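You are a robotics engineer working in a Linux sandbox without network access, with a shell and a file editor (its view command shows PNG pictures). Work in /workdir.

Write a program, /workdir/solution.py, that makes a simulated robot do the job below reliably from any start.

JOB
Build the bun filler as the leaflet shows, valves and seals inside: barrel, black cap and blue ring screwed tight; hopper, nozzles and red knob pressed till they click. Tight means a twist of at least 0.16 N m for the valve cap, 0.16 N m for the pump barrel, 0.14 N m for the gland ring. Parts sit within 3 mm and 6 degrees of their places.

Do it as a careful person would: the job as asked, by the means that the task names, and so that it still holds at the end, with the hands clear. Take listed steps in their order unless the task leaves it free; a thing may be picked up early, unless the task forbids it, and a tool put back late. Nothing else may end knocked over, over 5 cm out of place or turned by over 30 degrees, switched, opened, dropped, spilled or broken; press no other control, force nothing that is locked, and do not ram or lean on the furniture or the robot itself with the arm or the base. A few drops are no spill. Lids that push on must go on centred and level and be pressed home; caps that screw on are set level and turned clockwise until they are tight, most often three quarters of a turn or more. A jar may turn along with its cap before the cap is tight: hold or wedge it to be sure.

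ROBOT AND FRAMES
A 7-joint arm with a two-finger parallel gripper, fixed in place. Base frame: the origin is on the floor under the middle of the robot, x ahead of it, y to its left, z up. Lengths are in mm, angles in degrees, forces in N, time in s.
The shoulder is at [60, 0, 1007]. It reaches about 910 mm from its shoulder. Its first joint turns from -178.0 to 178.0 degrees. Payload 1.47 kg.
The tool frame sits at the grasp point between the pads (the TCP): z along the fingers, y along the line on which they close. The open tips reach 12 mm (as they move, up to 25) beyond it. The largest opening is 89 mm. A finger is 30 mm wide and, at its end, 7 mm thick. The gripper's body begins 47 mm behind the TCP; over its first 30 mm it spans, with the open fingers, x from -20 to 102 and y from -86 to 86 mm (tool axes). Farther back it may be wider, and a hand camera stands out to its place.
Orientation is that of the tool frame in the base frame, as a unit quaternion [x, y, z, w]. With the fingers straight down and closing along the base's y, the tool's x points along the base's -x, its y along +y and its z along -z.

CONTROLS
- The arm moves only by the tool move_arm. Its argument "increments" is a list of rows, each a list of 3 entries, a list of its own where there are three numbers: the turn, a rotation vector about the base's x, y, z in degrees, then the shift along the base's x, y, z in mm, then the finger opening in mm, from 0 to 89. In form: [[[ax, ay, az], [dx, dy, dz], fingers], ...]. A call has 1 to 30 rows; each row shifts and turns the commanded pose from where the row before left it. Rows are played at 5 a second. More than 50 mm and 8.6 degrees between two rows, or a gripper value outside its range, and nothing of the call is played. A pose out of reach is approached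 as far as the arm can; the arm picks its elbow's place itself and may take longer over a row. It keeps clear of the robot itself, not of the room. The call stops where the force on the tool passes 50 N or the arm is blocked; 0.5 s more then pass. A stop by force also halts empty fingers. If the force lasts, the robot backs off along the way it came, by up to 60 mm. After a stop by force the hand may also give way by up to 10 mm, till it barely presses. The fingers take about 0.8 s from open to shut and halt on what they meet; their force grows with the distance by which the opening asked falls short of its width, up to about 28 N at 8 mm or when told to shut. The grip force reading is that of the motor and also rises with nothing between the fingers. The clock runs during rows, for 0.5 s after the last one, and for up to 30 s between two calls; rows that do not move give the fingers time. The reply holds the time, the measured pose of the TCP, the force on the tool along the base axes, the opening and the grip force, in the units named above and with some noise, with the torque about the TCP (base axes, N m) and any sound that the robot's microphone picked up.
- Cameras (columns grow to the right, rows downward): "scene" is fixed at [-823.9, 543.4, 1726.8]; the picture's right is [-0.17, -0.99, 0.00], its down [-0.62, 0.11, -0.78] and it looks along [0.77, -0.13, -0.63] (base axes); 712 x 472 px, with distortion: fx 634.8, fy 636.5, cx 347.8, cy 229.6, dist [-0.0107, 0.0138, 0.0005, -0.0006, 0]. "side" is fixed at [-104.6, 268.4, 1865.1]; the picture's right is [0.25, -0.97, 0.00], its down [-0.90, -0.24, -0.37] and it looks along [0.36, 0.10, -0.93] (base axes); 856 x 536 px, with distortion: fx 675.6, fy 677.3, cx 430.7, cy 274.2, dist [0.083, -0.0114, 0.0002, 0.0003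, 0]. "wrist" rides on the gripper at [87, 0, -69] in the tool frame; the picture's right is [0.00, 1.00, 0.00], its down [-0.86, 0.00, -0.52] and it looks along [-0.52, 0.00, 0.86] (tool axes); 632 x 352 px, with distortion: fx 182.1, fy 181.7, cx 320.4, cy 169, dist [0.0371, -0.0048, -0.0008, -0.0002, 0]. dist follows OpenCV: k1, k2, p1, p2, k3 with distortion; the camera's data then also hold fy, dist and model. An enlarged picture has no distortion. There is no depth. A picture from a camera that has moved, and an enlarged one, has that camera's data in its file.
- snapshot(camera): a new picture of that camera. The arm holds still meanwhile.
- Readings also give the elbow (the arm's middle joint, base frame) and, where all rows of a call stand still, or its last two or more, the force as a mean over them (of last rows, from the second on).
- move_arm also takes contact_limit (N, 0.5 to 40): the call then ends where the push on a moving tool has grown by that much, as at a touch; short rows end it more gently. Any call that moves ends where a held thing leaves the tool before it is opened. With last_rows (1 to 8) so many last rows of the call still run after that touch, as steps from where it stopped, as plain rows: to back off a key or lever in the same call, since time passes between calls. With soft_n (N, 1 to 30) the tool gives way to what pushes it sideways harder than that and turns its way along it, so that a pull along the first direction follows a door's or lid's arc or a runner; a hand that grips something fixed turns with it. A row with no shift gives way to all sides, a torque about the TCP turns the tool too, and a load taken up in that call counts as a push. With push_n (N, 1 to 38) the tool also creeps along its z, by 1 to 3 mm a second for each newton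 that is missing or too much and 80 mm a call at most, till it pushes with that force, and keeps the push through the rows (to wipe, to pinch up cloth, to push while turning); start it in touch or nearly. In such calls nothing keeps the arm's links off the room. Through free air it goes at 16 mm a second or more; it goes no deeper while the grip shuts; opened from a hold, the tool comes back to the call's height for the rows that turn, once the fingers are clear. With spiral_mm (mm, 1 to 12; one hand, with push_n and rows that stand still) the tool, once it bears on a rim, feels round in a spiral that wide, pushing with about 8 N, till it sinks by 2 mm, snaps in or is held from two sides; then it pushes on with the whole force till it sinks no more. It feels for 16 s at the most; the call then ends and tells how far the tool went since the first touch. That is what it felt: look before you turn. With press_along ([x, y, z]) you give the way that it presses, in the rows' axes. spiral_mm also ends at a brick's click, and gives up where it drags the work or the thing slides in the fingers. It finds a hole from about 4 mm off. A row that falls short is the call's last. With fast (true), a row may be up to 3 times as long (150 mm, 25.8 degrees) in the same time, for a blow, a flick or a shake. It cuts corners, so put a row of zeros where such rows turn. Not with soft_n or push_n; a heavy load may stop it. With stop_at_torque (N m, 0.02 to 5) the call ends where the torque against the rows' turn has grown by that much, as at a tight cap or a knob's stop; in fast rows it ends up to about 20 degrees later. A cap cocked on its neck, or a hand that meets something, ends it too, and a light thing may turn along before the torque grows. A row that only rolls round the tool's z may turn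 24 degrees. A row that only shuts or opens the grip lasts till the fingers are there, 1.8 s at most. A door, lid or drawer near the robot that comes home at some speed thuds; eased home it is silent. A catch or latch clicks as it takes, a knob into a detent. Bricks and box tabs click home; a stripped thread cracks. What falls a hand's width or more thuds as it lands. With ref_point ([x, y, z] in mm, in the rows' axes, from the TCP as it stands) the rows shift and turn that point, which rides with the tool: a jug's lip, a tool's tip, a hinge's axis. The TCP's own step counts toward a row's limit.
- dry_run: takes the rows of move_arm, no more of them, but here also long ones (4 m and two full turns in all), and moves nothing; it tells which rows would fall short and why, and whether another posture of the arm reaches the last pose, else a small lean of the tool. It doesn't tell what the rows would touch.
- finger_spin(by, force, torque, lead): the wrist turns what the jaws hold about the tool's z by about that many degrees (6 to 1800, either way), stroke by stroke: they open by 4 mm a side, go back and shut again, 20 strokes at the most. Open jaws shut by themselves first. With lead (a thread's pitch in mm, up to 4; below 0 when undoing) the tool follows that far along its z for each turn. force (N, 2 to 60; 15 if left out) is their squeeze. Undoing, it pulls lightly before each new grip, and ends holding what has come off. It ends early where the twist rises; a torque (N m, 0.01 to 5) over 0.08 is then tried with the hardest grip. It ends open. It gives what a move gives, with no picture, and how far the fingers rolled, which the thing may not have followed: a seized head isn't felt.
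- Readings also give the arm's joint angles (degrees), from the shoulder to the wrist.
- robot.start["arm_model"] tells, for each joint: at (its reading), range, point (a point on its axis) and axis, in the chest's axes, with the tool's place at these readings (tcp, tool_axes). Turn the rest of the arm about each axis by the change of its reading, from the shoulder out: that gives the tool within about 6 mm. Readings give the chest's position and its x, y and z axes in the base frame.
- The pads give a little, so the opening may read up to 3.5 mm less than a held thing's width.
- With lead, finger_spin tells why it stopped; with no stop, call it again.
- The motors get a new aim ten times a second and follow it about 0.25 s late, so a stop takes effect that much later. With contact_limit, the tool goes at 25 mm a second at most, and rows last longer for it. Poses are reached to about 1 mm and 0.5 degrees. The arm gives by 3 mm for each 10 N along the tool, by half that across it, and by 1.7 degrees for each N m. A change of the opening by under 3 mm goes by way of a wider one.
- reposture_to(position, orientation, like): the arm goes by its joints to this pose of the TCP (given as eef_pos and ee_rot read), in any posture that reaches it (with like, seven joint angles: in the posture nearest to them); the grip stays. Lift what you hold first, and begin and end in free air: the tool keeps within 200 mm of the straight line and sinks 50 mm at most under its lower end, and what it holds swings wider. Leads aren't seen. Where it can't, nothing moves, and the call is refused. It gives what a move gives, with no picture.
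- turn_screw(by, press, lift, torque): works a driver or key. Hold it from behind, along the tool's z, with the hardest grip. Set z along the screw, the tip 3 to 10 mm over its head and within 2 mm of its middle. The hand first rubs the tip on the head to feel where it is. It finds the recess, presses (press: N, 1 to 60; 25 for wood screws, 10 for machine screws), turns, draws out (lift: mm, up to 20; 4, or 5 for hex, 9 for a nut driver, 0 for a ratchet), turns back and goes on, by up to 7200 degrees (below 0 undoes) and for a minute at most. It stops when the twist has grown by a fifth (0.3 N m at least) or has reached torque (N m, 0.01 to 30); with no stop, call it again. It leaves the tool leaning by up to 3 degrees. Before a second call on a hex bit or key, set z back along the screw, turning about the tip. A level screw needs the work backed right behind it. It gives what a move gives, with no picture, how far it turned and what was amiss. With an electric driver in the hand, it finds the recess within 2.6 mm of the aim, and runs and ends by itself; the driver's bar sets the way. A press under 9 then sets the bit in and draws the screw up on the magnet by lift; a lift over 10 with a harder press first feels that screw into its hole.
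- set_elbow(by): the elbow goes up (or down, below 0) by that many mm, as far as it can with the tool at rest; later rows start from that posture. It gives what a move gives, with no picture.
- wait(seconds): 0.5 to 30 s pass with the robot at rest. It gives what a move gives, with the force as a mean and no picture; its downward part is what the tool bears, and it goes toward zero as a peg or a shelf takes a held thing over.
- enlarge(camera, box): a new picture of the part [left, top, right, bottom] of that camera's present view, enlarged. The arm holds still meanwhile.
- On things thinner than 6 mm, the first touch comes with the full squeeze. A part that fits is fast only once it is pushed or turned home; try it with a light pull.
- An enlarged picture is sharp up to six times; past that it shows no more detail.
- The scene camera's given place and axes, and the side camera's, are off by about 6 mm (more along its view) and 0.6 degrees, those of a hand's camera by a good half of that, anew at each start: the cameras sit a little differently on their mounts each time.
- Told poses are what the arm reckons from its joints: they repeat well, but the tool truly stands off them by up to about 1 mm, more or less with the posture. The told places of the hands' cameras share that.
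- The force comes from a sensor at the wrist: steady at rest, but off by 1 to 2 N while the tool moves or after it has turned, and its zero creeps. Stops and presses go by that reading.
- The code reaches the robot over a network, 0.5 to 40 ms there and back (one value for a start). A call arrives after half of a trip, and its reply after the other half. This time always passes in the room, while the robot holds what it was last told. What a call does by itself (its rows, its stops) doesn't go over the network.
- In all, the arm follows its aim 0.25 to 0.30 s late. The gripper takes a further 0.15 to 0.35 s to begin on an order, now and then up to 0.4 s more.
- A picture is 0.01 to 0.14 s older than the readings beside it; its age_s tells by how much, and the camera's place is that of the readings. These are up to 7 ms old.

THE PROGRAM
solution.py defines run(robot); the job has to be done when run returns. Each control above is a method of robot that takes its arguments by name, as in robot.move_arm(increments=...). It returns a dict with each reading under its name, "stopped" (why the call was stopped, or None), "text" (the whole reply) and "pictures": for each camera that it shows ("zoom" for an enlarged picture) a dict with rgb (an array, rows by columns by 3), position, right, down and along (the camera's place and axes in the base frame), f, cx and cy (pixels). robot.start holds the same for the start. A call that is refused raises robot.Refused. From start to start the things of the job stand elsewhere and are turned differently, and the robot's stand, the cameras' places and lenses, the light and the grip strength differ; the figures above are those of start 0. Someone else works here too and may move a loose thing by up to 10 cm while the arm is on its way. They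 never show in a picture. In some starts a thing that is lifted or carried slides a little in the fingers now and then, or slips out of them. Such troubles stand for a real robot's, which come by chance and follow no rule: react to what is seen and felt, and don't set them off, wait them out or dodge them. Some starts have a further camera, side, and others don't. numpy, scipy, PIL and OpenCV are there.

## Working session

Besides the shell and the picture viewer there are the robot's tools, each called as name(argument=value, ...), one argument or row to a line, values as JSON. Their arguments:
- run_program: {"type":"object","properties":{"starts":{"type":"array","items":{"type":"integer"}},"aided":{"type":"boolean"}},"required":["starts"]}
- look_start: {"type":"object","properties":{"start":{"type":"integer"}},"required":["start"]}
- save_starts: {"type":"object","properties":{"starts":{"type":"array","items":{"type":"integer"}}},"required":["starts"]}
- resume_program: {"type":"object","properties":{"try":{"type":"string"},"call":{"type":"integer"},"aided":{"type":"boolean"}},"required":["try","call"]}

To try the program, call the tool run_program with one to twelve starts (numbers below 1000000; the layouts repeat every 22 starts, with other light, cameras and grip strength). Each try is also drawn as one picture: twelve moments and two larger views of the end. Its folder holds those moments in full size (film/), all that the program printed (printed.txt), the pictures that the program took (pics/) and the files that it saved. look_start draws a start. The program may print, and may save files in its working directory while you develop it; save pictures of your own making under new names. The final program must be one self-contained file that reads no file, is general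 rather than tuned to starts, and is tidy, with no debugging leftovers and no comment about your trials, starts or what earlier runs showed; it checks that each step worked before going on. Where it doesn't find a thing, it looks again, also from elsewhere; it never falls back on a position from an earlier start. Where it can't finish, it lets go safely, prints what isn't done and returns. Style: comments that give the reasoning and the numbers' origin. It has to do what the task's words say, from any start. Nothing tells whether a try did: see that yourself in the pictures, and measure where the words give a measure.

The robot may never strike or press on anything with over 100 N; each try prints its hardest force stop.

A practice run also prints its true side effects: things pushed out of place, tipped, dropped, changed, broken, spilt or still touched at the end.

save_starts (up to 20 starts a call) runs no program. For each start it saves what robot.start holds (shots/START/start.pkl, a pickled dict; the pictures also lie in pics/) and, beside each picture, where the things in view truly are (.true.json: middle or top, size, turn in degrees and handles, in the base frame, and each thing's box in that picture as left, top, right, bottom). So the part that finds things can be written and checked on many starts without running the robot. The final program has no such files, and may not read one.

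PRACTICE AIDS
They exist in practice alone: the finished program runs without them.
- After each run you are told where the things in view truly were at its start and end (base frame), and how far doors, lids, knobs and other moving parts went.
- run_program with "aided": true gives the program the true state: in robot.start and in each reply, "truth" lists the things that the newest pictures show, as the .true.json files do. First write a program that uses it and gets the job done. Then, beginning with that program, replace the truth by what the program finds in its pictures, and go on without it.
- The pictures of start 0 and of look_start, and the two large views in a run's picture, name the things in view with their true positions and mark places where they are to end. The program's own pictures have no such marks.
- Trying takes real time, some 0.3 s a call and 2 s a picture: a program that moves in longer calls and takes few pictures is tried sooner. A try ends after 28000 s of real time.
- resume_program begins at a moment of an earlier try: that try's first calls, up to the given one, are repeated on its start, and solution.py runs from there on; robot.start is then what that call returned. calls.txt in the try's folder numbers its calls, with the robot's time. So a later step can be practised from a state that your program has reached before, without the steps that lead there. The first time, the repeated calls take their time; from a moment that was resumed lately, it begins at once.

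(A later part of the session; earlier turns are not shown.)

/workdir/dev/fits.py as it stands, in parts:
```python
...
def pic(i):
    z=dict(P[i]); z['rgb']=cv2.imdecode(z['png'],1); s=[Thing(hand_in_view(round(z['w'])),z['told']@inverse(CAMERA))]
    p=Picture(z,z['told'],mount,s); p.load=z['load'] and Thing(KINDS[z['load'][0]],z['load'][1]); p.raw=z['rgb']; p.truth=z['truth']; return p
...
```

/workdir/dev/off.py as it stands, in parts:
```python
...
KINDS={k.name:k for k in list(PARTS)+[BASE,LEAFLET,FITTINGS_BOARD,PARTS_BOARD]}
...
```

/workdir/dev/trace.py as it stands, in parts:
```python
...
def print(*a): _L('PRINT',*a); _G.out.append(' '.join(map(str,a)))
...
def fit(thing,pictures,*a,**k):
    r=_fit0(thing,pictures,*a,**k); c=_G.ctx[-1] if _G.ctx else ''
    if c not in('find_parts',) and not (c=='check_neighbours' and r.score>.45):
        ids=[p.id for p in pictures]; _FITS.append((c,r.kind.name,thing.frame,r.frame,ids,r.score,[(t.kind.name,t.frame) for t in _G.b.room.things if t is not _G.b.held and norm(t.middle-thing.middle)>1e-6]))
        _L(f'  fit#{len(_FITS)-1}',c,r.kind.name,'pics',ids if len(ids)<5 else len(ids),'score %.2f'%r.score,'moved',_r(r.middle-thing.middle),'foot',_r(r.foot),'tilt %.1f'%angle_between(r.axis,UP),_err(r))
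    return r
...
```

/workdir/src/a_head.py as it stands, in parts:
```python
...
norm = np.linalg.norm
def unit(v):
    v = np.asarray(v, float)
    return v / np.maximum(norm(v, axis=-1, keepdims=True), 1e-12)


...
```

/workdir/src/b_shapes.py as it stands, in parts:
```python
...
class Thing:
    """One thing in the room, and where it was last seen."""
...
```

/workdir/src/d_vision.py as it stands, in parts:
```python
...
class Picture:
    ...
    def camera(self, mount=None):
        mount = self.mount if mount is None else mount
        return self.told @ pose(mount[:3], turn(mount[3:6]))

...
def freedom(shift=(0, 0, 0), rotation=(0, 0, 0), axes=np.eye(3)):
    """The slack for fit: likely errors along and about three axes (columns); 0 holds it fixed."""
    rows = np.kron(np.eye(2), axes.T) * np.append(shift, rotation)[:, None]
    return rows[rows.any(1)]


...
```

View /workdir/runs/012_start2/film.png

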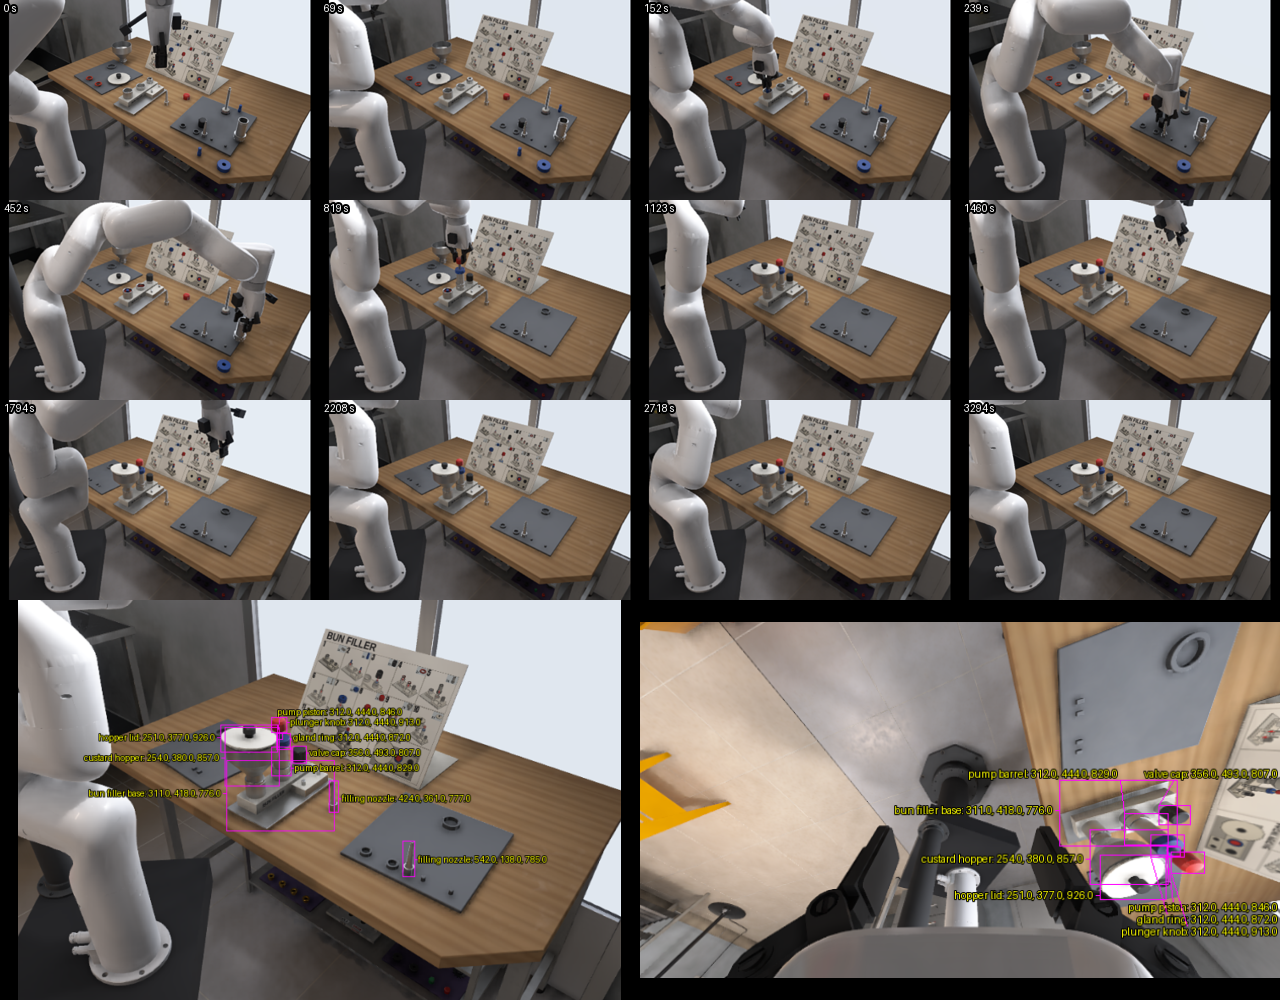

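```bash
cd /workdir; L(){ awk -v a=$2 -v b=$3 '$1>=a && $1<=b' runs/$1/log.txt | sed 's/ q \[.*\]\( !!\|$\)/\1/' | cut -c1-190; }; L 012_start2 139 160; echo; L 012_start2 512 648
```

```text
 139  188.3   fit#26 hover base pics [42] score 0.62 moved [-0.4, -0.4, -0.2] foot [310.0, 416.3, 740.3] tilt 0.0 ERR [-1.1, -0.8, 0.7] true tilt 0
 140  188.3   fit#27 check_hold valve pics [43] score 0.61 moved [-0.1, -0.3, -0.2] foot [356.2, 493.5, 888.2] tilt 0.9 ERR [-0.7, -1.6, -0.4] true tilt 1
 140  188.3  > check_hold in hand [0.0, -0.1, 0.3] axis [0.5, 0.4, 0.0] cpu 0.0
 141  192.6     . move_a 18 cont=6 [354.0, 490.5, 864.8] F [-0.3, 0.0, 0.0] w 12.0 24.9
 142  192.6   fit#28 check_hold valve pics [44] score 0.62 moved [-0.0, -0.0, -0.2] foot [355.3, 493.5, 813.0] tilt 0.2 ERR [-0.8, -1.7, -0.6] true tilt 1
 142  192.6  > check_hold in hand [0.0, -0.1, 0.5] axis [0.4, 0.6, 0.0] cpu 0.0
 142  192.6   fit#29 line_up base pics [44] score 0.54 moved [0.1, 0.3, -0.4] foot [310.1, 416.6, 739.8] tilt 0.0 ERR [-1.1, -0.5, 0.3] true tilt 0
 143  194.2     . move_a 5 cont=6 [354.0, 491.0, 855.7] F [0.3, 0.1, -0.4] w 12.0 24.8
 144  195.2     . move_a 2 [353.1, 490.1, 856.9] F [0.2, -0.2, -0.3] w 12.0 25.2
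 145  196.2     . move_a 2 [353.7, 489.2, 857.2] F [-0.1, -0.1, -0.2] w 12.0 25.4
 146  197.1     . move_a 2 [353.6, 489.4, 857.5] F [-0.1, -0.2, -0.3] w 12.0 25.3
 147  199.4     . move_a 5 cont=4 [353.4, 489.8, 850.0] F [1.2, -2.3, 0.7] w 12.0 24.8
 148  200.7     . move_a 5 cont=4 [353.3, 490.0, 849.5] F [0.7, -0.6, -0.4] w 12.0 25.3 !! stopped in row 4: the force on the tool changed by as much as was asked; the commanded pose now lie
 148  200.7  > lower short 19.3 off [0.1, 0.6] cpu 0.0
 148  200.7 PRINT The outlet valve stopped 19 mm short.
 149  202.2     . move_a 4 [352.6, 489.9, 866.0] F [0.3, 0.0, -0.5] w 12.0 25.3
 150  202.2   fit#30 check_hold valve pics [45] score 0.63 moved [-0.1, -0.5, -0.0] foot [353.7, 491.3, 814.3] tilt 1.6 ERR [-0.1, -1.4, -0.3] true tilt 1
 150  202.2  > check_hold in hand [-0.9, 0.0, 0.4] axis [1.9, 0.5, 0.2] cpu 0.0
 151  203.2     . move_a 2 cont=6 [352.6, 490.1, 866.3] F [0.2, -0.1, 0.3] w 12.0 25.1
 152  203.2   fit#31 check_hold valve pics [46] score 0.64 moved [-0.0, 0.0, -0.1] foot [354.5, 492.8, 814.7] tilt 0.2 ERR [-0.6, -1.3, 0.2] true tilt 1
 152  203.2  > check_hold in hand [-1.0, 0.1, 0.5] axis [2.0, 0.3, 0.2] cpu 0.0
 152  203.2   fit#32 line_up base pics [46] score 0.53 moved [0.1, -0.6, -0.2] foot [310.2, 416.1, 739.7] tilt 0.0 ERR [-1.0, -1.1, 0.1] true tilt 0
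 153  204.9     . move_a 5 cont=6 [352.4, 488.9, 858.4] F [0.4, -0.4, -0.3] w 12.0 25.8
 154  205.8     . move_a 2 [352.3, 488.8, 858.5] F [-0.2, -0.1, 0.4] w 12.0 25.3
 155  206.8     . move_a 2 [353.4, 488.6, 857.0] F [0.1, 0.0, -0.1] w 12.0 25.2
 156  207.7     . move_a 2 [352.6, 488.3, 857.0] F [0.0, -0.3, -0.4] w 12.0 24.4
 157  209.3     . move_a 5 cont=4 [353.1, 488.0, 849.3] F [0.2, 0.2, 0.1] w 12.0 25.3
 158  210.8     . move_a 5 cont=4 [353.5, 488.5, 841.5] F [0.0, -0.5, -0.2] w 12.0 25.5
 159  212.4     . move_a 5 cont=4 [353.2, 488.9, 833.0] F [-0.1, 0.4, 0.4] w 12.0 25.9
 160  213.3     . move_a 2 cont=4 [352.8, 488.7, 830.2] F [0.1, -0.4, -0.2] w 12.0 25.3
 160  213.3  > lower short 0.1 off [-0.2, 0.2] cpu 0.0

 512  850.4     . move_a 2 [181.5, 749.6, 865.5] F [-0.2, 0.2, 0.2] w 22.8 0.1
 513  852.0     . move_a 2 [180.8, 749.4, 865.1] F [-0.4, 0.1, -0.3] w 6.5 27.8
 514  853.9     . move_a 6 cont=10 [180.9, 748.6, 890.0] F [-0.1, -0.1, -2.6] w 6.5 28.1
 516  858.6     . move_a 20 [298.3, 351.1, 1075.0] F [0.2, -0.3, -2.5] w 6.5 28.4
 517  858.6   fit#133 hover base pics [140] score 0.63 moved [-0.2, 0.2, -0.0] foot [309.9, 417.4, 740.7] tilt 0.0 ERR [-0.2, -0.8, 1.1] true tilt 0
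 518  858.6   fit#134 check_hold hopper pics [141] score 0.44 moved [2.6, 1.0, 0.4] foot [258.7, 383.0, 949.0] tilt 3.1 ERR [-0.2, 0.8, 1.4] true tilt 3
 518  858.6  > check_hold in hand [3.9, 2.7, -2.4] axis [-2.4, -1.3, 0.9] cpu 0.0
 519  864.8     . move_a 28 cont=6 [298.7, 350.8, 949.5] F [0.0, 0.3, -2.6] w 6.5 28.1
 520  864.8   fit#135 check_hold hopper pics [142] score 0.50 moved [0.1, 0.0, 0.1] foot [252.5, 380.0, 825.5] tilt 0.1 ERR [0.4, 0.9, 1.9] true tilt 1
 520  864.8  > check_hold in hand [4.0, 2.9, -2.5] axis [-2.4, -1.4, 0.9] cpu 0.0
 520  864.8   fit#136 line_up base pics [142] score 0.56 moved [-0.3, -0.2, -0.0] foot [309.7, 417.1, 740.6] tilt 0.0 ERR [-0.5, -1.0, 1.1] true tilt 0
 521  866.5     . move_a 5 cont=6 [297.7, 351.0, 940.8] F [-0.2, -0.3, -2.6] w 6.5 27.9
 522  867.4     . move_a 2 [298.7, 350.7, 942.2] F [-0.5, 0.0, -2.6] w 6.5 27.8
 523  868.4     . move_a 2 [298.7, 350.6, 942.5] F [-0.2, -0.2, -2.6] w 6.5 27.7
 524  869.3     . move_a 2 [298.7, 350.5, 942.7] F [-0.1, 0.1, -2.5] w 6.5 27.9
 525  870.9     . move_a 5 cont=4 [298.8, 350.5, 935.3] F [0.1, -0.3, -2.6] w 6.5 27.8
 526  871.8     . move_a 2 cont=4 [299.0, 351.0, 932.4] F [-0.3, 0.1, -2.5] w 6.5 27.7
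 526  871.8  > lower short -0.6 off [0.3, 0.4] cpu 0.0
 527  872.6     . move_a 1 [298.9, 350.8, 931.9] F [0.2, 0.2, -2.7] w 6.5 27.8
 528  873.3     . move_a 1 [299.0, 350.4, 930.7] F [-0.3, 0.2, -2.2] w 6.5 28.2
 529  874.2     . move_a 1 [298.2, 350.5, 929.6] F [1.2, 0.4, -1.5] w 6.5 27.8
 530  875.0     . move_a 1 [298.4, 350.8, 929.0] F [0.8, 0.4, 0.2] w 6.5 28.2
 531  875.7     . move_a 1 [299.4, 351.7, 927.7] F [1.7, 2.1, 0.5] w 6.8 28.3 !! heard: snap
 531  875.7  > lower short 5.7 off [0.7, 1.1] cpu 0.0
 531  875.7  > press True cpu 0.0
 532  877.1     . move_a 2 [298.5, 350.5, 926.8] F [-0.2, 0.2, -0.1] w 23.2 0.0
 533  878.9     . move_a 6 [309.9, 364.3, 968.3] F [-0.2, -0.1, 0.0] w 23.2 0.1
 535  880.3     . move_a 4 [350.7, 338.8, 1033.5] F [0.5, 0.2, -0.4] w 23.2 0.1
 539  882.5     . move_a 7 [161.6, 434.3, 1032.7] F [0.0, -0.2, -0.1] w 23.2 0.1
 541  882.5   fit#137 inspect hopper pics [143, 145] score 0.47 moved [1.1, -0.8, -1.4] foot [254.0, 379.4, 801.2] tilt 0.7 ERR [0.8, -1.4, -0.3] true tilt 0
 541  882.5   fit#138 inspect hopper pics [143, 145] score 0.47 moved [1.1, -0.8, -1.4] foot [254.0, 379.4, 801.2] tilt 0.7 ERR [0.8, -1.4, -0.3] true tilt 0
 541  882.5   fit#139 inspect hopper pics [143, 145] score 0.47 moved [1.1, -0.8, -5.4] foot [253.8, 379.4, 801.2] tilt 0.7 ERR [0.7, -1.4, -0.4] true tilt 0
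 541  882.5   fit#140 inspect hopper pics [143, 145] score 0.47 moved [1.1, -0.8, -9.4] foot [253.8, 379.4, 801.2] tilt 0.7 ERR [0.7, -1.4, -0.3] true tilt 0
 541  882.5   fit#141 inspect hopper pics [143, 145] score 0.47 moved [1.1, -0.8, -13.4] foot [253.8, 379.4, 801.2] tilt 0.7 ERR [0.7, -1.4, -0.3] true tilt 0
 541  882.5   fit#142 inspect base pics [143, 144, 145, 146] score 0.55 moved [0.3, -0.3, 0.2] foot [309.9, 416.9, 740.8] tilt 0.0 ERR [-0.2, -1.3, 1.2] true tilt 0
 541  882.5   DONE hopper [1.4, -1.6, 0.7]
 541  882.5 ==== STEP 10 lid
 543  885.1     . move_a 7 [89.9, 569.2, 935.7] F [0.2, 0.0, -0.5] w 23.2 0.1
 547  887.1     . move_a 7 [295.8, 518.3, 936.0] F [0.5, 0.2, -0.4] w 23.2 0.0
 549  887.1   fit#143 inspect lid pics [147, 149] score 0.70 moved [0.1, 0.1, 0.7] foot [201.9, 578.7, 748.1] tilt 0.2 ERR [-0.2, -1.5, 1.1] true tilt 0
 549  887.1   fit#144 inspect lid pics [147, 149] score 0.45 moved [0.1, 0.1, -13.5] foot [201.9, 578.4, 766.9] tilt 179.3 ERR [-0.3, -1.5, -13.2] true tilt 0
 549  887.1   fit#145 inspect base pics [147, 148, 149, 150] score 0.59 moved [-0.3, 0.4, -0.4] foot [309.7, 417.3, 740.4] tilt 0.0 ERR [-0.5, -0.8, 0.8] true tilt 0
 549  887.1  > to_seat p0 g[0.0, 0.0, 41.9] c0.0 take [76.0, 596.0, 790.0, -0.0, 0.0, -0.0] o42 c0.0 put [63.0, 426.0, 951.0, -0.0, 0.0, 0.0] o42 c0.4 cpu 0.4
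 551  890.0     . move_a 5 [201.3, 578.7, 910.9] F [0.3, -0.3, -0.8] w 42.0 0.1
 552  894.3     . move_a 19 cont=6 [201.8, 578.7, 832.9] F [-0.2, 0.0, 0.1] w 42.0 0.1
 553  894.3   fit#146 take lid pics [151] score 0.80 moved [0.1, -0.2, -0.4] foot [202.0, 578.5, 747.7] tilt 0.2 ERR [-0.2, -1.7, 0.6] true tilt 0
 554  897.3     . move_a 12 cont=6 [201.3, 578.9, 787.1] F [0.0, -0.2, 0.0] w 42.0 0.1
 555  898.3     . move_a 2 [202.3, 578.7, 789.5] F [0.0, 0.1, -0.1] w 42.0 0.0
 556  899.2     . move_a 2 [202.2, 578.7, 789.4] F [0.1, 0.1, 0.3] w 42.0 0.0
 557  900.8     . move_a 2 [202.2, 578.7, 789.3] F [0.3, 0.0, -0.1] w 25.6 23.7
 558  902.5     . move_a 6 cont=10 [202.2, 577.8, 814.4] F [-0.1, 0.1, -0.9] w 25.6 24.2
 560  905.2     . move_a 10 [252.8, 378.5, 989.0] F [0.0, -0.1, -0.8] w 25.6 23.4
 561  905.2   fit#147 hover base pics [152] score 0.64 moved [0.3, -0.9, -0.1] foot [310.0, 416.4, 740.3] tilt 0.0 ERR [-0.2, -1.8, 0.7] true tilt 0
 562  905.2   fit#148 check_hold lid pics [153] score 0.73 moved [0.1, -0.1, -0.2] foot [252.6, 378.0, 947.6] tilt 0.5 ERR [0.4, -1.0, -0.5] true tilt 0
 562  905.2  > check_hold in hand [-0.4, 0.2, -0.0] axis [0.2, -0.1, -0.0] cpu 0.0
 563  907.5     . move_a 8 cont=6 [252.8, 377.6, 964.0] F [-0.3, 0.2, -0.3] w 25.6 23.9
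 564  907.5   fit#149 check_hold lid pics [154] score 0.75 moved [0.1, 0.0, 0.0] foot [252.5, 377.6, 922.4] tilt 0.0 ERR [-0.6, -1.5, 0.3] true tilt 0
 564  907.5  > check_hold in hand [-0.4, 0.2, -0.1] axis [0.2, -0.1, -0.0] cpu 0.0
 564  907.5   fit#150 line_up hopper pics [154] score 0.34 moved [-0.3, -0.0, -0.0] foot [253.3, 378.8, 800.7] tilt 0.7 ERR [0.1, -2.0, -0.9] true tilt 0
 565  909.1     . move_a 5 cont=6 [253.1, 377.8, 955.6] F [0.1, -0.3, -0.8] w 25.6 23.6
 566  910.0     . move_a 2 [253.3, 377.8, 957.8] F [0.1, 0.2, -1.2] w 25.6 23.7
 567  911.4     . move_a 4 cont=4 [253.0, 378.1, 951.6] F [1.3, 1.1, 0.8] w 25.6 23.7
 568  912.1     . move_a 1 cont=4 [252.8, 378.2, 950.1] F [0.3, 0.7, -1.2] w 25.6 23.6
 568  912.1  > lower short -1.0 off [-0.4, 0.4] cpu 0.0
 569  912.9     . move_a 1 [253.1, 377.9, 949.6] F [0.5, 1.8, 0.0] w 25.6 23.7
 570  913.6     . move_a 1 [253.2, 377.6, 949.1] F [0.4, 2.3, 0.1] w 25.6 23.5
 571  914.4     . move_a 1 [253.3, 377.9, 946.9] F [0.4, 1.0, -0.6] w 25.6 23.4
 572  915.1     . move_a 1 [253.3, 377.7, 946.4] F [0.6, 2.8, 0.2] w 25.6 23.3
 573  915.9     . move_a 1 [253.3, 377.8, 945.5] F [0.3, 2.6, 1.5] w 25.6 23.8
 574  916.6     . move_a 1 [253.4, 377.8, 945.4] F [0.0, 2.2, 2.6] w 25.6 23.8
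 575  917.4     . move_a 1 [253.4, 377.8, 945.4] F [1.1, 1.3, 4.7] w 25.6 23.8
 576  918.1     . move_a 1 [253.3, 377.8, 945.4] F [0.3, -0.5, 8.6] w 25.6 23.2
 577  918.9     . move_a 1 [253.3, 377.8, 945.4] F [-0.2, -1.3, 10.7] w 25.6 23.3
 578  919.7     . move_a 1 [253.3, 377.8, 945.4] F [-0.9, -2.3, 12.7] w 25.6 23.6
 579  920.4     . move_a 1 [253.3, 377.8, 945.4] F [-1.4, -3.2, 14.5] w 25.6 24.0
 580  921.2     . move_a 1 [253.3, 377.8, 945.4] F [-2.1, -4.1, 16.4] w 25.6 23.7
 581  921.9     . move_a 1 [253.3, 377.8, 945.4] F [-2.6, -5.1, 18.5] w 25.6 23.9
 582  922.7     . move_a 1 [253.3, 377.9, 945.3] F [-3.4, -6.9, 22.2] w 25.6 23.5
 583  923.4     . move_a 1 [253.3, 377.9, 945.3] F [-2.1, -7.3, 23.7] w 25.6 23.6
 583  923.4  > lower short 4.2 off [0.1, 0.1] cpu 0.0
 584  925.6     . move_a 8 [253.3, 378.0, 945.3] F [0.9, -0.9, 3.6] w 25.6 23.6
 585  926.7     . move_a 3 [252.9, 378.2, 945.3] F [2.3, 0.6, 0.1] w 25.6 23.2
 586  927.9     . move_a 3 [252.8, 378.3, 945.3] F [-0.5, -1.4, 4.2] w 25.6 23.7
 586  927.9  > press False cpu 0.0
 587  930.1     . move_a 2 [252.8, 378.3, 945.2] F [-0.1, -0.2, 0.0] w 41.5 0.1
 588  931.8     . move_a 6 [252.5, 378.2, 988.2] F [-0.4, -0.4, -0.4] w 41.5 0.0
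 590  933.7     . move_a 6 [350.1, 335.8, 1096.0] F [-0.3, -0.2, 0.4] w 41.5 0.0
 594  935.9     . move_a 7 [162.0, 432.6, 1096.3] F [0.2, -0.4, 0.1] w 41.5 0.1
 596  935.9   fit#151 inspect lid pics [155, 157] score 0.50 moved [-1.5, 0.7, -1.2] foot [251.9, 378.2, 903.1] tilt 0.6 ERR [-0.5, -1.0, -1.0] true tilt 0
 596  935.9   fit#152 inspect lid pics [155, 157] score 0.50 moved [-1.5, 0.7, -1.2] foot [251.9, 378.2, 903.1] tilt 0.6 ERR [-0.5, -1.0, -1.0] true tilt 0
 596  935.9   fit#153 inspect lid pics [155, 157] score 0.49 moved [-1.5, 0.7, -3.8] foot [251.9, 378.2, 903.1] tilt 0.6 ERR [-0.5, -1.0, -0.9] true tilt 0
 596  935.9   fit#154 inspect lid pics [155, 157] score 0.49 moved [-1.5, 0.7, -6.5] foot [251.9, 378.2, 903.2] tilt 0.6 ERR [-0.5, -1.0, -0.9] true tilt 0
 596  935.9   fit#155 inspect lid pics [155, 157] score 0.49 moved [-1.5, 0.7, -9.1] foot [251.9, 378.2, 903.2] tilt 0.6 ERR [-0.4, -0.9, -0.8] true tilt 0
 596  935.9   fit#156 inspect base pics [155, 156, 157, 158] score 0.43 moved [1.5, -0.9, 0.0] foot [311.5, 415.5, 740.3] tilt 0.0 ERR [1.4, -2.7, 0.7] true tilt 0
 596  935.9  > to_seat p0 g[0.0, 0.0, 41.9] c0.0 take [63.0, 424.0, 945.0, 0.0, -1.0, -0.0] o42 c0.5 put [63.0, 424.0, 951.0, 0.0, 0.0, 0.0] o42 c0.4 cpu 0.2
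 598  938.5     . move_a 6 [250.8, 377.9, 988.8] F [0.0, -0.2, -0.3] w 41.5 0.1
 599  939.2     . move_a 1 cont=6 [250.6, 378.0, 988.8] F [0.1, 0.0, 0.0] w 41.5 0.1
 600  939.2   fit#157 take lid pics [159] score 0.61 moved [0.7, -1.1, -0.3] foot [252.5, 377.1, 902.8] tilt 0.6 ERR [0.2, -2.1, -1.3] true tilt 0
 601  942.2     . move_a 12 cont=6 [251.6, 377.4, 942.6] F [0.1, 0.1, 0.3] w 41.5 0.1
 602  943.2     . move_a 2 [251.6, 377.5, 943.7] F [-0.3, 0.1, 0.1] w 41.5 0.0
 603  944.1     . move_a 2 [251.6, 377.6, 944.7] F [-0.1, 0.0, 0.1] w 41.5 0.1
 604  945.1     . move_a 2 [252.6, 376.4, 944.6] F [-0.3, 0.1, 0.2] w 41.5 0.1
 605  946.4     . move_a 2 [252.7, 377.2, 945.1] F [0.0, 0.3, 0.5] w 25.6 25.3
 606  948.2     . move_a 6 cont=10 [252.3, 376.6, 970.0] F [0.3, 0.3, -0.4] w 25.6 25.1
 608  949.5     . move_a 3 [252.9, 377.4, 990.9] F [0.0, 0.1, -0.3] w 25.6 25.2
 609  949.5   fit#158 hover base pics [160] score 0.35 moved [0.4, -1.6, -0.0] foot [311.9, 413.9, 740.3] tilt 0.0 ERR [1.7, -4.3, 0.7] true tilt 0
 610  949.5   fit#159 check_hold lid pics [161] score 0.65 moved [0.0, -0.2, -1.6] foot [252.2, 376.5, 947.0] tilt 2.0 ERR [-0.4, -2.3, -3.1] true tilt 1
 610  949.5  > check_hold in hand [-1.0, -0.1, 2.1] axis [1.6, 0.7, 0.0] cpu 0.0
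 611  951.8     . move_a 8 cont=6 [248.7, 375.4, 966.5] F [0.0, 0.0, -1.2] w 25.6 24.7
 612  951.8   fit#160 check_hold lid pics [162] score 0.65 moved [0.1, -0.0, -0.2] foot [249.0, 375.7, 922.6] tilt 0.3 ERR [-0.1, -2.5, -2.5] true tilt 2
 612  951.8  > check_hold in hand [-1.0, -0.1, 2.2] axis [1.8, 0.9, 0.0] cpu 0.0
 612  951.8   fit#161 line_up hopper pics [162] score 0.15 moved [-0.6, -0.8, -0.0] foot [249.4, 376.0, 800.7] tilt 0.7 ERR [-3.8, -4.8, -0.9] true tilt 0
 613  953.4     . move_a 5 cont=6 [247.6, 374.8, 958.7] F [0.0, 0.1, -0.7] w 25.6 24.6
 614  954.4     . move_a 2 [248.9, 374.6, 959.4] F [0.2, -0.3, -0.8] w 25.6 25.0
 615  955.3     . move_a 2 [247.6, 374.9, 960.1] F [0.0, 0.2, -0.8] w 25.6 25.0
 616  956.3     . move_a 2 [248.8, 374.8, 960.1] F [0.2, -0.1, -0.7] w 25.6 24.5
 617  957.6     . move_a 4 cont=4 [249.0, 374.9, 954.1] F [-0.1, 0.4, 1.0] w 25.6 25.2
 618  958.4     . move_a 1 cont=4 [249.1, 375.0, 954.0] F [0.2, 0.1, 2.3] w 25.6 25.1
 619  959.1     . move_a 1 cont=4 [248.5, 374.5, 953.6] F [1.2, 0.7, 3.3] w 25.6 25.1
 619  959.1  > lower short 0.2 off [-0.1, -0.1] cpu 0.0
 620  959.9     . move_a 1 [248.7, 374.7, 953.3] F [0.3, 0.4, 3.1] w 25.6 25.6
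 621  960.6     . move_a 1 [248.8, 374.5, 952.9] F [-0.3, -0.5, 5.8] w 25.6 25.0
 622  961.4     . move_a 1 [248.7, 374.7, 952.5] F [1.0, -1.9, 6.7] w 25.6 25.6
 623  962.1     . move_a 1 [248.7, 374.9, 952.3] F [1.2, -0.8, 8.5] w 25.6 24.6
 624  962.9     . move_a 1 [248.8, 375.0, 952.1] F [1.0, -0.8, 8.8] w 25.6 24.5
 625  963.7     . move_a 1 [249.4, 375.5, 951.2] F [1.2, 1.2, 8.7] w 25.6 24.5
 626  964.4     . move_a 1 [249.5, 375.6, 950.8] F [2.5, 0.3, 10.5] w 25.6 24.8
 627  965.2     . move_a 1 [249.3, 375.3, 950.4] F [4.1, 1.3, 11.9] w 25.6 25.7
 628  965.9     . move_a 1 [249.2, 375.2, 950.3] F [4.1, 2.9, 12.9] w 25.9 25.6
 629  966.7     . move_a 1 [249.1, 375.2, 950.1] F [4.1, 2.4, 14.7] w 25.9 25.4
 630  967.4     . move_a 1 [249.2, 375.3, 949.9] F [3.7, 1.6, 16.2] w 25.9 25.4
 631  968.2     . move_a 1 [249.1, 375.2, 949.9] F [5.1, 2.9, 17.2] w 25.9 25.1
 632  969.0     . move_a 1 [249.2, 375.1, 949.9] F [4.7, 1.9, 18.8] w 25.9 25.6
 633  969.7     . move_a 1 [249.3, 375.1, 949.7] F [4.4, 1.3, 20.4] w 25.9 25.4
 634  970.5     . move_a 1 [249.4, 375.3, 949.5] F [5.7, 0.2, 21.8] w 25.9 25.2
 635  971.2     . move_a 1 [249.4, 375.3, 949.4] F [4.8, -0.9, 24.1] w 25.9 25.1
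 635  971.2  > lower short 6.0 off [0.8, 0.7] cpu 0.0
 636  974.0     . move_a 11 [249.7, 375.5, 949.6] F [1.4, -1.4, 4.3] w 25.9 25.4
 637  975.1     . move_a 3 [249.7, 375.4, 949.7] F [2.6, 0.4, 0.7] w 25.9 25.3
 638  976.3     . move_a 3 [249.7, 375.4, 949.6] F [2.2, -1.1, 4.4] w 25.9 25.9
 638  976.3  > press False cpu 0.0
 639  978.5     . move_a 2 [249.7, 375.4, 949.7] F [0.0, -0.4, -0.3] w 41.5 0.1
 640  980.2     . move_a 6 [247.3, 374.8, 992.2] F [0.2, -0.3, -0.4] w 41.5 0.0
 642  982.1     . move_a 6 [157.7, 429.6, 1096.7] F [-0.1, -0.2, 0.2] w 41.5 0.1
 646  984.1     . move_a 7 [346.3, 333.4, 1096.0] F [0.2, -0.2, 0.1] w 41.5 0.1
 648  984.1   fit#162 inspect lid pics [163, 165] score 0.24 moved [-1.0, -0.9, 0.8] foot [248.0, 372.3, 905.1] tilt 4.9 ERR [-1.8, -3.4, -4.0] true tilt 7
 648  984.1   fit#163 inspect lid pics [163, 165] score 0.24 moved [-1.0, -0.9, 0.8] foot [248.0, 372.3, 905.1] tilt 4.9 ERR [-1.8, -3.4, -4.0] true tilt 7
 648  984.1   fit#164 inspect lid pics [163, 165] score 0.24 moved [-0.6, 0.4, -0.1] foot [247.6, 374.5, 906.9] tilt 4.5 ERR [-1.3, -2.1, -2.3] true tilt 7
 648  984.1   fit#165 inspect lid pics [163, 165] score 0.24 moved [-0.5, 0.4, -2.8] foot [247.9, 374.3, 906.8] tilt 4.1 ERR [-1.3, -2.1, -2.3] true tilt 7
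 648  984.1   fit#166 inspect lid pics [163, 165] score 0.24 moved [-0.6, 0.4, -5.4] foot [247.9, 374.4, 906.9] tilt 3.9 ERR [-1.4, -2.1, -2.2] true tilt 7
 648  984.1 PRINT The lid isn't where it was; looking for it.
```

```bash
cd /workdir && ls runs | head -30; grep -n -i -B6 -A3 "snap" runs/007*/printed.txt | cut -c1-170 | head -70; python dev/fits.py 012_start2 137 151 156 150 158
```

```text
002_start0
003_start2
004_start2
005_start2
006_start2
007_start2
008_start22
008_start28
008_start34
009_start44
009_start45
009_start46
009_start47
009_start48
009_start49
009_start50
009_start51
009_start52
009_start53
010_start54
010_start55
010_start56
010_start57
010_start58
010_start59
010_start60
010_start61
010_start62
010_start63
011_start2
36- spin 503.5 [311.6, 443.5, 889.1] [0.6, -0.2, -0.2] 0.03 64.0 0.0 ['fingers rolled: 347.0', 'strokes: 5', 'stopped: the twist at the wrist rose to the torque asked for
37- open [311.6, 443.5, 889.1] [0.8, -0.2, -0.2] 0.03 52.0 0.0 [] [([312.0, 444.0], 864.0, 0, 152.0)]
38- left [311.1, 443.1, 999.3] [0.7, -1.1, -0.4] 0.02 52.0 0.1 [] [([312.0, 444.0], 864.0, 0, 152.0)]
39-== pick knob [520.2, 397.3, 767.7] [0.1, 0.2, 0.2] -0.01 31.6 27.9 [] [([521.0, 397.0], 740.0, 0, -14.0)]
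40- lifted [518.9, 397.2, 999.6] [-0.2, 0.0, -0.9] 0.0 31.6 28.0 [] [([520.0, 398.0], 972.0, 1, -14.0)]
41- above [311.5 442.8 923.3] [312.1, 442.8, 948.2] [0.6, 0.3, 0.0] -0.01 31.6 27.7 [] []
42: down [312.1, 443.3, 927.8] [-0.2, 0.0, -0.6] 0.0 31.6 28.0 ['heard: snap', 'stopped in row 13: the force o'] [([313.0, 444.0], 900.0, 0, 6.0)]
43-  push 15 t=529.5 [312.1, 443.7, 927.6] [-3.8, -4.6, 14.6] 0.0 31.6 27.9 [] [([313.0, 444.0], 900.0, 0, 6.0)]
44- open [312.0, 443.6, 927.8] [0.2, -0.2, 0.0] 0.01 39.6 0.0 [] [([312.0, 444.0], 900.0, 0, 6.0)]
45- left [312.1, 442.4, 1000.5] [0.0, -0.2, 0.1] 0.0 39.6 0.1 [] [([312.0, 444.0], 900.0, 0, 6.0)]
46-at [264.3, 769.6, 845.9] [-0.1, -0.4, -0.6] -0.01 21.6 0.1 [] []
47-== hopper [264.7, 769.5, 845.9] [-0.2, -0.6, -0.4] -0.04 7.9 28.2 [] [([215.0, 786.0], 737.0, 3, 141.0)]
48-lift [265.3, 769.3, 886.6] [0.0, -0.5, -3.3] -0.02 7.9 27.7 [] [([216.0, 786.0], 777.0, 3, 141.0)]
49-above [253.75895522 378.80746393 801.74      ] [304.9, 357.7, 939.6] [-0.3, -0.3, -3.1] -0.03 7.9 27.1 [] [([255.0, 375.0], 830.0, 3, 141.0)]
50-down [304.9, 358.3, 915.6] [-0.5, 1.4, -2.8] -0.1 7.6 27.2 ['stopped in row 15: the force o'] [([255.0, 376.0], 806.0, 4, 141.0)]
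51:  push 10 t=559.0 [304.1, 366.2, 908.8] [1.4, 4.7, -2.3] -0.13 7.9 28.1 ['the tool went since the first touch: [-1.8, 4.7, 0.7]', 'heard: snap', 'stopped in row 5: it 
52-  push 20 t=561.6 [304.2, 367.0, 908.8] [-8.0, -7.8, 15.1] 0.12 7.9 27.9 [] [([255.0, 380.0], 802.0, 0, 143.0)]
53- open [304.2, 367.0, 908.9] [0.1, -0.3, 0.0] 0.02 16.3 0.0 [] [([255.0, 380.0], 802.0, 0, 143.0)]
54- left [304.8, 368.4, 1000.0] [-0.2, -0.1, -0.2] 0.01 16.3 0.0 [] [([255.0, 380.0], 802.0, 0, 143.0)]
--
57-  push 35 t=580.0 [255.0, 381.3, 878.5] [-7.8, -15.3, 35.4] -0.08 39.6 0.1 [] [([255.0, 380.0], 802.0, 0, 143.0)]
58- open [255.0, 381.3, 878.5] [-7.9, -15.6, 35.7] 0.03 39.6 0.1 [] [([255.0, 380.0], 802.0, 0, 143.0)]
59- left [253.3, 379.4, 999.5] [0.4, -0.7, -0.4] 0.0 40.4 0.0 [] [([255.0, 380.0], 802.0, 0, 143.0)]
60-== pick lid [202.5, 579.0, 790.2] [0.1, -0.5, -0.1] 0.01 25.6 27.8 [] [([203.0, 580.0], 748.0, 0, -161.0)]
61- lifted [200.6, 578.4, 998.8] [0.1, 0.2, -0.8] 0.02 25.6 27.7 [] [([201.0, 579.0], 956.0, 1, -161.0)]
62- above [253.8 378.8 944.6] [253.6, 378.5, 959.5] [0.3, -0.1, -0.5] 0.01 25.6 27.5 [] []
63: down [253.8, 378.8, 946.3] [0.2, 1.2, 2.0] -0.05 25.6 27.4 ['heard: snap'] [([254.0, 379.0], 904.0, 0, 179.0)]
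64-  push 10 t=603.3 [253.8, 378.8, 946.3] [-2.1, -2.7, 8.7] 0.0 25.6 28.0 [] [([254.0, 379.0], 904.0, 0, 179.0)]
65- open [253.9, 378.8, 946.3] [-0.6, 0.4, -0.3] 0.0 33.6 0.0 [] [([254.0, 379.0], 904.0, 0, 179.0)]
66- left [253.4, 378.6, 999.3] [0.1, 0.3, -0.5] 0.0 33.6 0.2 [] [([254.0, 379.0], 904.0, 0, 179.0)]
67-== pick nozzle [423.8, 359.6, 800.9] [-0.1, 0.6, 0.0] 0.0 10.8 27.9 [] [([425.0, 360.0], 740.0, 2, -63.0)]
68- lifted [422.6, 359.9, 999.4] [0.2, 0.3, -0.6] -0.01 10.8 27.8 [] [([423.0, 360.0], 939.0, 2, -63.0)]
69- above [398.5 458.8 828.6] [398.4, 458.6, 846.7] [-0.6, 0.1, -1.1] 0.0 10.8 28.4 [] []
70- down [398.6, 459.0, 836.7] [0.3, 1.0, -3.0] 0.01 10.8 28.5 ['stopped in row 7: the force on'] [([399.0, 459.0], 776.0, 0, -136.0)]
71-  push 12 t=628.8 [399.6, 460.5, 831.9] [-1.8, -1.3, 8.0] 0.0 10.8 28.2 [] [([400.0, 461.0], 771.0, 3, -136.0)]
72:  push 20 t=631.3 [399.4, 460.6, 830.5] [-3.7, -6.3, 18.7] 0.02 10.8 27.4 ['heard: snap'] [([400.0, 461.0], 770.0, 3, -136.0)]
73-  push 30 t=633.9 [399.2, 461.1, 824.1] [-7.6, -10.5, 27.5] 0.02 12.0 27.9 [] [([400.0, 461.0], 770.0, 4, -136.0)]
74- open [398.9, 460.9, 824.2] [0.0, 0.1, 0.3] 0.0 21.6 0.0 [] [([400.0, 461.0], 770.0, 3, -136.0)]
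75- left [398.3, 457.9, 999.8] [0.5, 0.0, -0.7] -0.01 21.6 0.1 [] [([400.0, 461.0], 770.0, 3, -136.0)]
```

View /tmp/m.jpg

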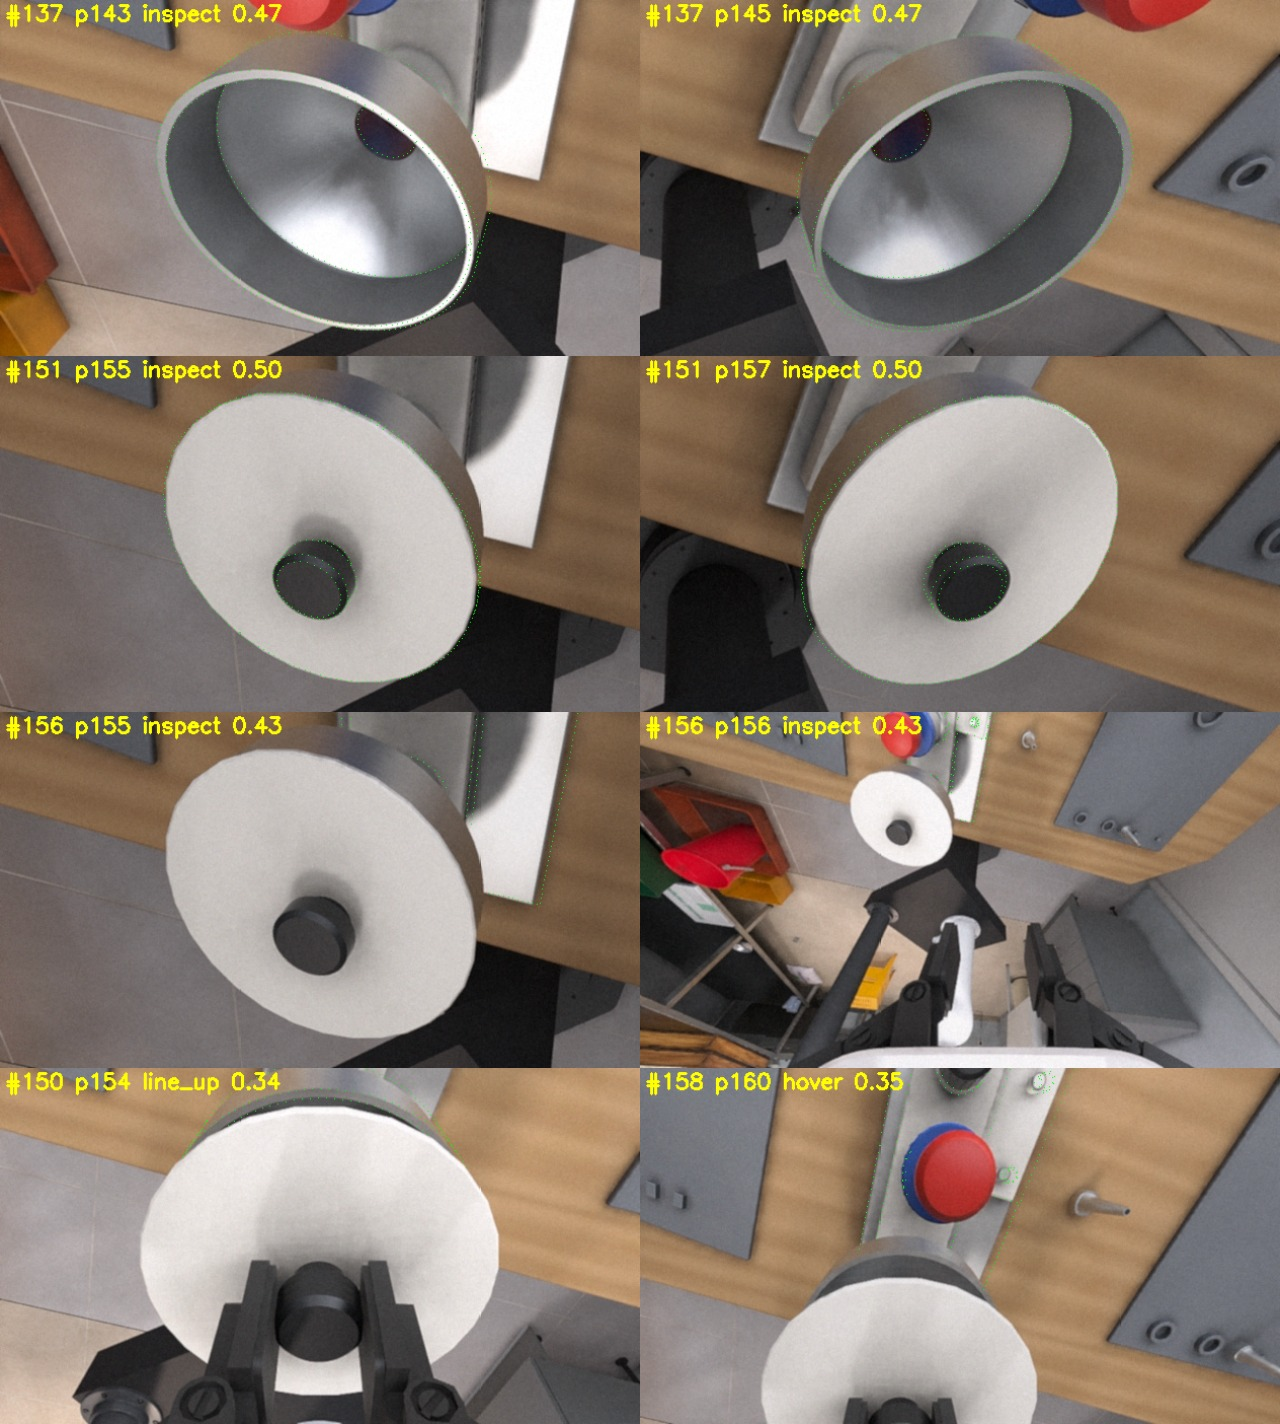

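```bash
cd /workdir && cat > L <<'E'
#!/bin/bash
# L run from to [q]
d=$(ls -d /workdir/runs/$1*|head -1)
if [ "$4" = q ]; then awk -v a=$2 -v b=$3 '$1>=a && $1<=b' $d/log.txt | cut -c1-220
else awk -v a=$2 -v b=$3 '$1>=a && $1<=b' $d/log.txt | sed -E 's/ q \[[^]]*\]//; s/ cpu 0.[0-9]//; s/ +\. move_a/ m/; s/^ *([0-9]+) +[0-9.]+/\1/; s/, /,/g; s/stopped in row ([0-9]+): the force on the tool changed.*/TOUCH/' | cut -c1-200; fi
E
cat > S <<'E'
#!/bin/bash
# S run : summary
for d in $(ls -d /workdir/runs/$1*); do echo "## $d"; grep -E "PRINT|DONE|END|CRASH|DRY| > (aside|press|screw|recover)${2:+|$2}" $d/log.txt | sed -E 's/ cpu 0.[0-9]//; s/^ *([0-9]+) +[0-9.]+ +/\1 /; s/, /,/g' | cut -c1-170 | awk '/DONE|press True|screw True/{printf "%s; ", $0; next}{print "\n" $0}' | grep -v '^$' | head -${N:-30}; done
E
chmod +x L S; ./L 012_start2 533 596 q | grep -E "^ *(535|539|543|547|560|588|590|594) " | grep move; grep move_a runs/012_start2/log.txt | awk '$1<650' | sed -E 's/.*q \[([^]]*)\].*/\1/' | awk -F, '{if ($2<0 || $3>40 || $3<-40) print}' | sort -u | head -30
```

```text
 535  880.3     . move_a 4 [350.7, 338.8, 1033.5] F [0.5, 0.2, -0.4] w 23.2 0.1 q [27, 5, 24, 97, -4, 90, -9]
 539  882.5     . move_a 7 [161.6, 434.3, 1032.7] F [0.0, -0.2, -0.1] w 23.2 0.1 q [41, 6, 35, 98, 0, 90, 15]
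 543  885.1     . move_a 7 [89.9, 569.2, 935.7] F [0.2, 0.0, -0.5] w 23.2 0.1 q [55, 25, 38, 94, -16, 65, 21]
 547  887.1     . move_a 7 [295.8, 518.3, 936.0] F [0.5, 0.2, -0.4] w 23.2 0.0 q [35, 24, 35, 95, -14, 65, 0]
 560  905.2     . move_a 10 [252.8, 378.5, 989.0] F [0.0, -0.1, -0.8] w 25.6 23.4 q [30, -10, 30, 123, 5, 66, -4]
 588  931.8     . move_a 6 [252.5, 378.2, 988.2] F [-0.4, -0.4, -0.4] w 41.5 0.0 q [30, -11, 30, 123, 6, 65, -4]
 590  933.7     . move_a 6 [350.1, 335.8, 1096.0] F [-0.3, -0.2, 0.4] w 41.5 0.0 q [25, 6, 27, 87, -5, 100, -9]
 594  935.9     . move_a 7 [162.0, 432.6, 1096.3] F [0.2, -0.4, 0.1] w 41.5 0.1 q [40, 7, 37, 86, 0, 100, 16]
24, 12, -42, 90, 9, 72, -6
30, -10, 30, 123, 5, 66, -4
30, -11, 30, 123, 6, 65, -4
30, -8, 31, 128, 5, 58, -3
30, -8, 31, 128, 5, 58, -4
30, -8, 31, 129, 5, 57, -4
30, -8, 31, 129, 5, 58, -4
30, -9, 31, 126, 6, 61, -4
30, -9, 31, 127, 5, 60, -4
30, -9, 31, 128, 5, 58, -4
30, -9, 31, 128, 5, 59, -4
32, -10, 29, 126, 4, 62, -4
32, -11, 28, 123, 6, 66, -4
32, -11, 29, 123, 5, 65, -4
32, -11, 29, 129, 5, 58, -3
32, -11, 29, 129, 5, 59, -4
32, -11, 29, 129, 6, 59, -4
32, -11, 29, 130, 5, 57, -3
32, -11, 29, 130, 5, 58, -3
32, -11, 29, 130, 5, 58, -4
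32, -11, 29, 130, 6, 57, -3
32, -11, 29, 131, 6, 56, -3
32, -11, 30, 130, 5, 57, -2
32, -12, 29, 128, 6, 60, -4
32, -12, 29, 129, 5, 59, -3
32, -12, 29, 131, 6, 55, -3
32, -12, 29, 131, 6, 56, -3
32, -13, 29, 125, 6, 64, -4
32, -8, 29, 129, 4, 58, -3
32, -8, 30, 128, 4, 58, -3
```

```bash
cd /workdir && cat > /tmp/t.py <<'E'
import sys; sys.argv=['','012_start2']; __name__='x'
exec(open('/workdir/dev/fits.py').read())
np.set_printoptions(precision=2,suppress=True)
print(mount, len(P), pic(155).raw.shape)
off=list(ST.values())[0]['offset']
for k,(c,kn,f0,f1,ids,sc,oth) in enumerate(F[:160]):
    if c=='inspect' and kn!='base' and F[k-1][4]!=ids:
        out=[]
        for i in ids:
            p=pic(i); p2=pic(i+1)
            ax=p.camera()[:3,:3]; v=unit(Thing(KINDS[kn],f1).middle-p.eye); A=np.stack([unit(np.cross(ax[:,1],v)),np.cross(v,unit(np.cross(ax[:,1],v))),v],1)
            O=[Thing(KINDS[n],x) for n,x in oth if not(n==kn and norm((x-f0)[:3,3])<45)]
            r=[fit(Thing(KINDS[kn],f1),[q],freedom((3,3,0),axes=A),O) for q in (p,p2)]
            out.append(f'{norm((p.told-p2.told)[:3,3]):.2f} {((r[0].frame-f1)[:3,3]@A)[:2]} {((r[1].frame-f1)[:3,3]@A)[:2]} {r[0].score:.2f}')
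        print(k,kn,'%.2f'%sc,*out,sep=' | ')
E
python /tmp/t.py
```

```text
[ 0.2   1.06 -7.67  0.2   0.01 -0.18  0.25] 1156 (351, 632, 3)
9 | valve | 0.68 | 0.00 [0.03 0.1 ] [-0.27 -0.29] 0.66 | 0.00 [ 0.03 -0.1 ] [-0.   -0.49] 0.70
16 | valve | 0.62 | 0.00 [0.02 0.09] [-0.65 -0.34] 0.63 | 0.10 [ 0.02 -0.1 ] [ 0.19 -0.93] 0.59
23 | valve | 0.63 | 0.14 [-0.03 -0.12] [-0.58 -0.19] 0.63 | 0.00 [-0.05  0.14] [-0.46 -0.2 ] 0.62
33 | valve | 0.65 | 0.10 [-0.08  0.17] [-0.35 -0.77] 0.65 | 0.10 [-0.05 -0.15] [-0.46 -0.68] 0.67
39 | black cap | 0.60 | 0.14 [-0.05  0.08] [-0.26 -0.16] 0.56 | 0.10 [ 0.01 -0.04] [-0.54 -0.17] 0.63
46 | black cap | 0.63 | 0.00 [-0.01 -0.06] [-0.63 -0.18] 0.66 | 0.14 [-0.02  0.06] [-0.33 -0.05] 0.59
52 | seal | 0.69 | 0.00 [0.01 0.14] [-0.38  0.02] 0.70 | 0.10 [ 0.04 -0.17] [ 0.03 -0.29] 0.70
59 | seal | 0.66 | 0.10 [0.03 0.12] [-1.06 -0.94] 0.64 | 0.14 [-0.01 -0.12] [-0.08 -1.27] 0.65
65 | seal | 0.71 | 0.10 [-0.    0.08] [-0.22 -0.09] 0.69 | 0.10 [ 0.02 -0.09] [-0.02 -0.18] 0.72
72 | seal | 0.71 | 0.00 [0.01 0.02] [-0.58 -0.2 ] 0.69 | 0.00 [-0.02  0.01] [-0.08 -0.39] 0.70
78 | barrel | 0.59 | 0.14 [-0.26  0.42] [-0.21 -0.32] 0.55 | 0.14 [-0.06 -0.15] [-0.79 -0.28] 0.65
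85 | barrel | 0.53 | 0.00 [0.27 0.24] [-0.24 -0.26] 0.57 | 0.14 [-0.03 -0.13] [-0.32 -0.58] 0.51
91 | piston | 0.64 | 0.10 [0.08 0.14] [-0.76 -0.21] 0.58 | 0.10 [ 0.06 -0.13] [-0.5  -0.46] 0.71
98 | piston | 0.64 | 0.14 [0.14 0.44] [-0.09  0.43] 0.79 | 0.00 [-0.32 -0.2 ] [-0.42 -0.64] 0.53
104 | blue ring | 0.67 | 0.00 [-0.05  0.1 ] [-0.41 -0.16] 0.67 | 0.10 [ 0.01 -0.12] [-0.38 -0.38] 0.67
111 | blue ring | 0.69 | 0.10 [-0.01 -0.14] [-0.46 -0.47] 0.70 | 0.00 [0.04 0.13] [-0.31 -0.09] 0.68
117 | red knob | 0.60 | 0.10 [0.01 0.01] [-0.31 -0.46] 0.58 | 0.14 [-0.01  0.01] [-0.43 -0.32] 0.61
124 | red knob | 0.63 | 0.14 [ 0.  -0.1] [-0.41 -0.7 ] 0.65 | 0.17 [-0.06  0.16] [-0.46 -0.16] 0.61
130 | hopper | 0.49 | 0.10 [-0.07 -0.03] [-0.41  0.22] 0.46 | 0.10 [0.04 0.11] [ 0.03 -0.1 ] 0.51
137 | hopper | 0.47 | 0.37 [-0.14 -0.  ] [-0.77  0.36] 0.44 | 0.10 [0.15 0.01] [ 0.   -0.13] 0.49
143 | lid | 0.70 | 0.22 [ 0.22 -0.04] [-0.   -0.15] 0.74 | 0.00 [-0.25  0.08] [-0.43 -0.2 ] 0.71
151 | lid | 0.50 | 0.10 [-0.11  0.13] [-0.44 -0.14] 0.59 | 0.10 [1.9  0.25] [ 1.1  -0.03] 0.43
```

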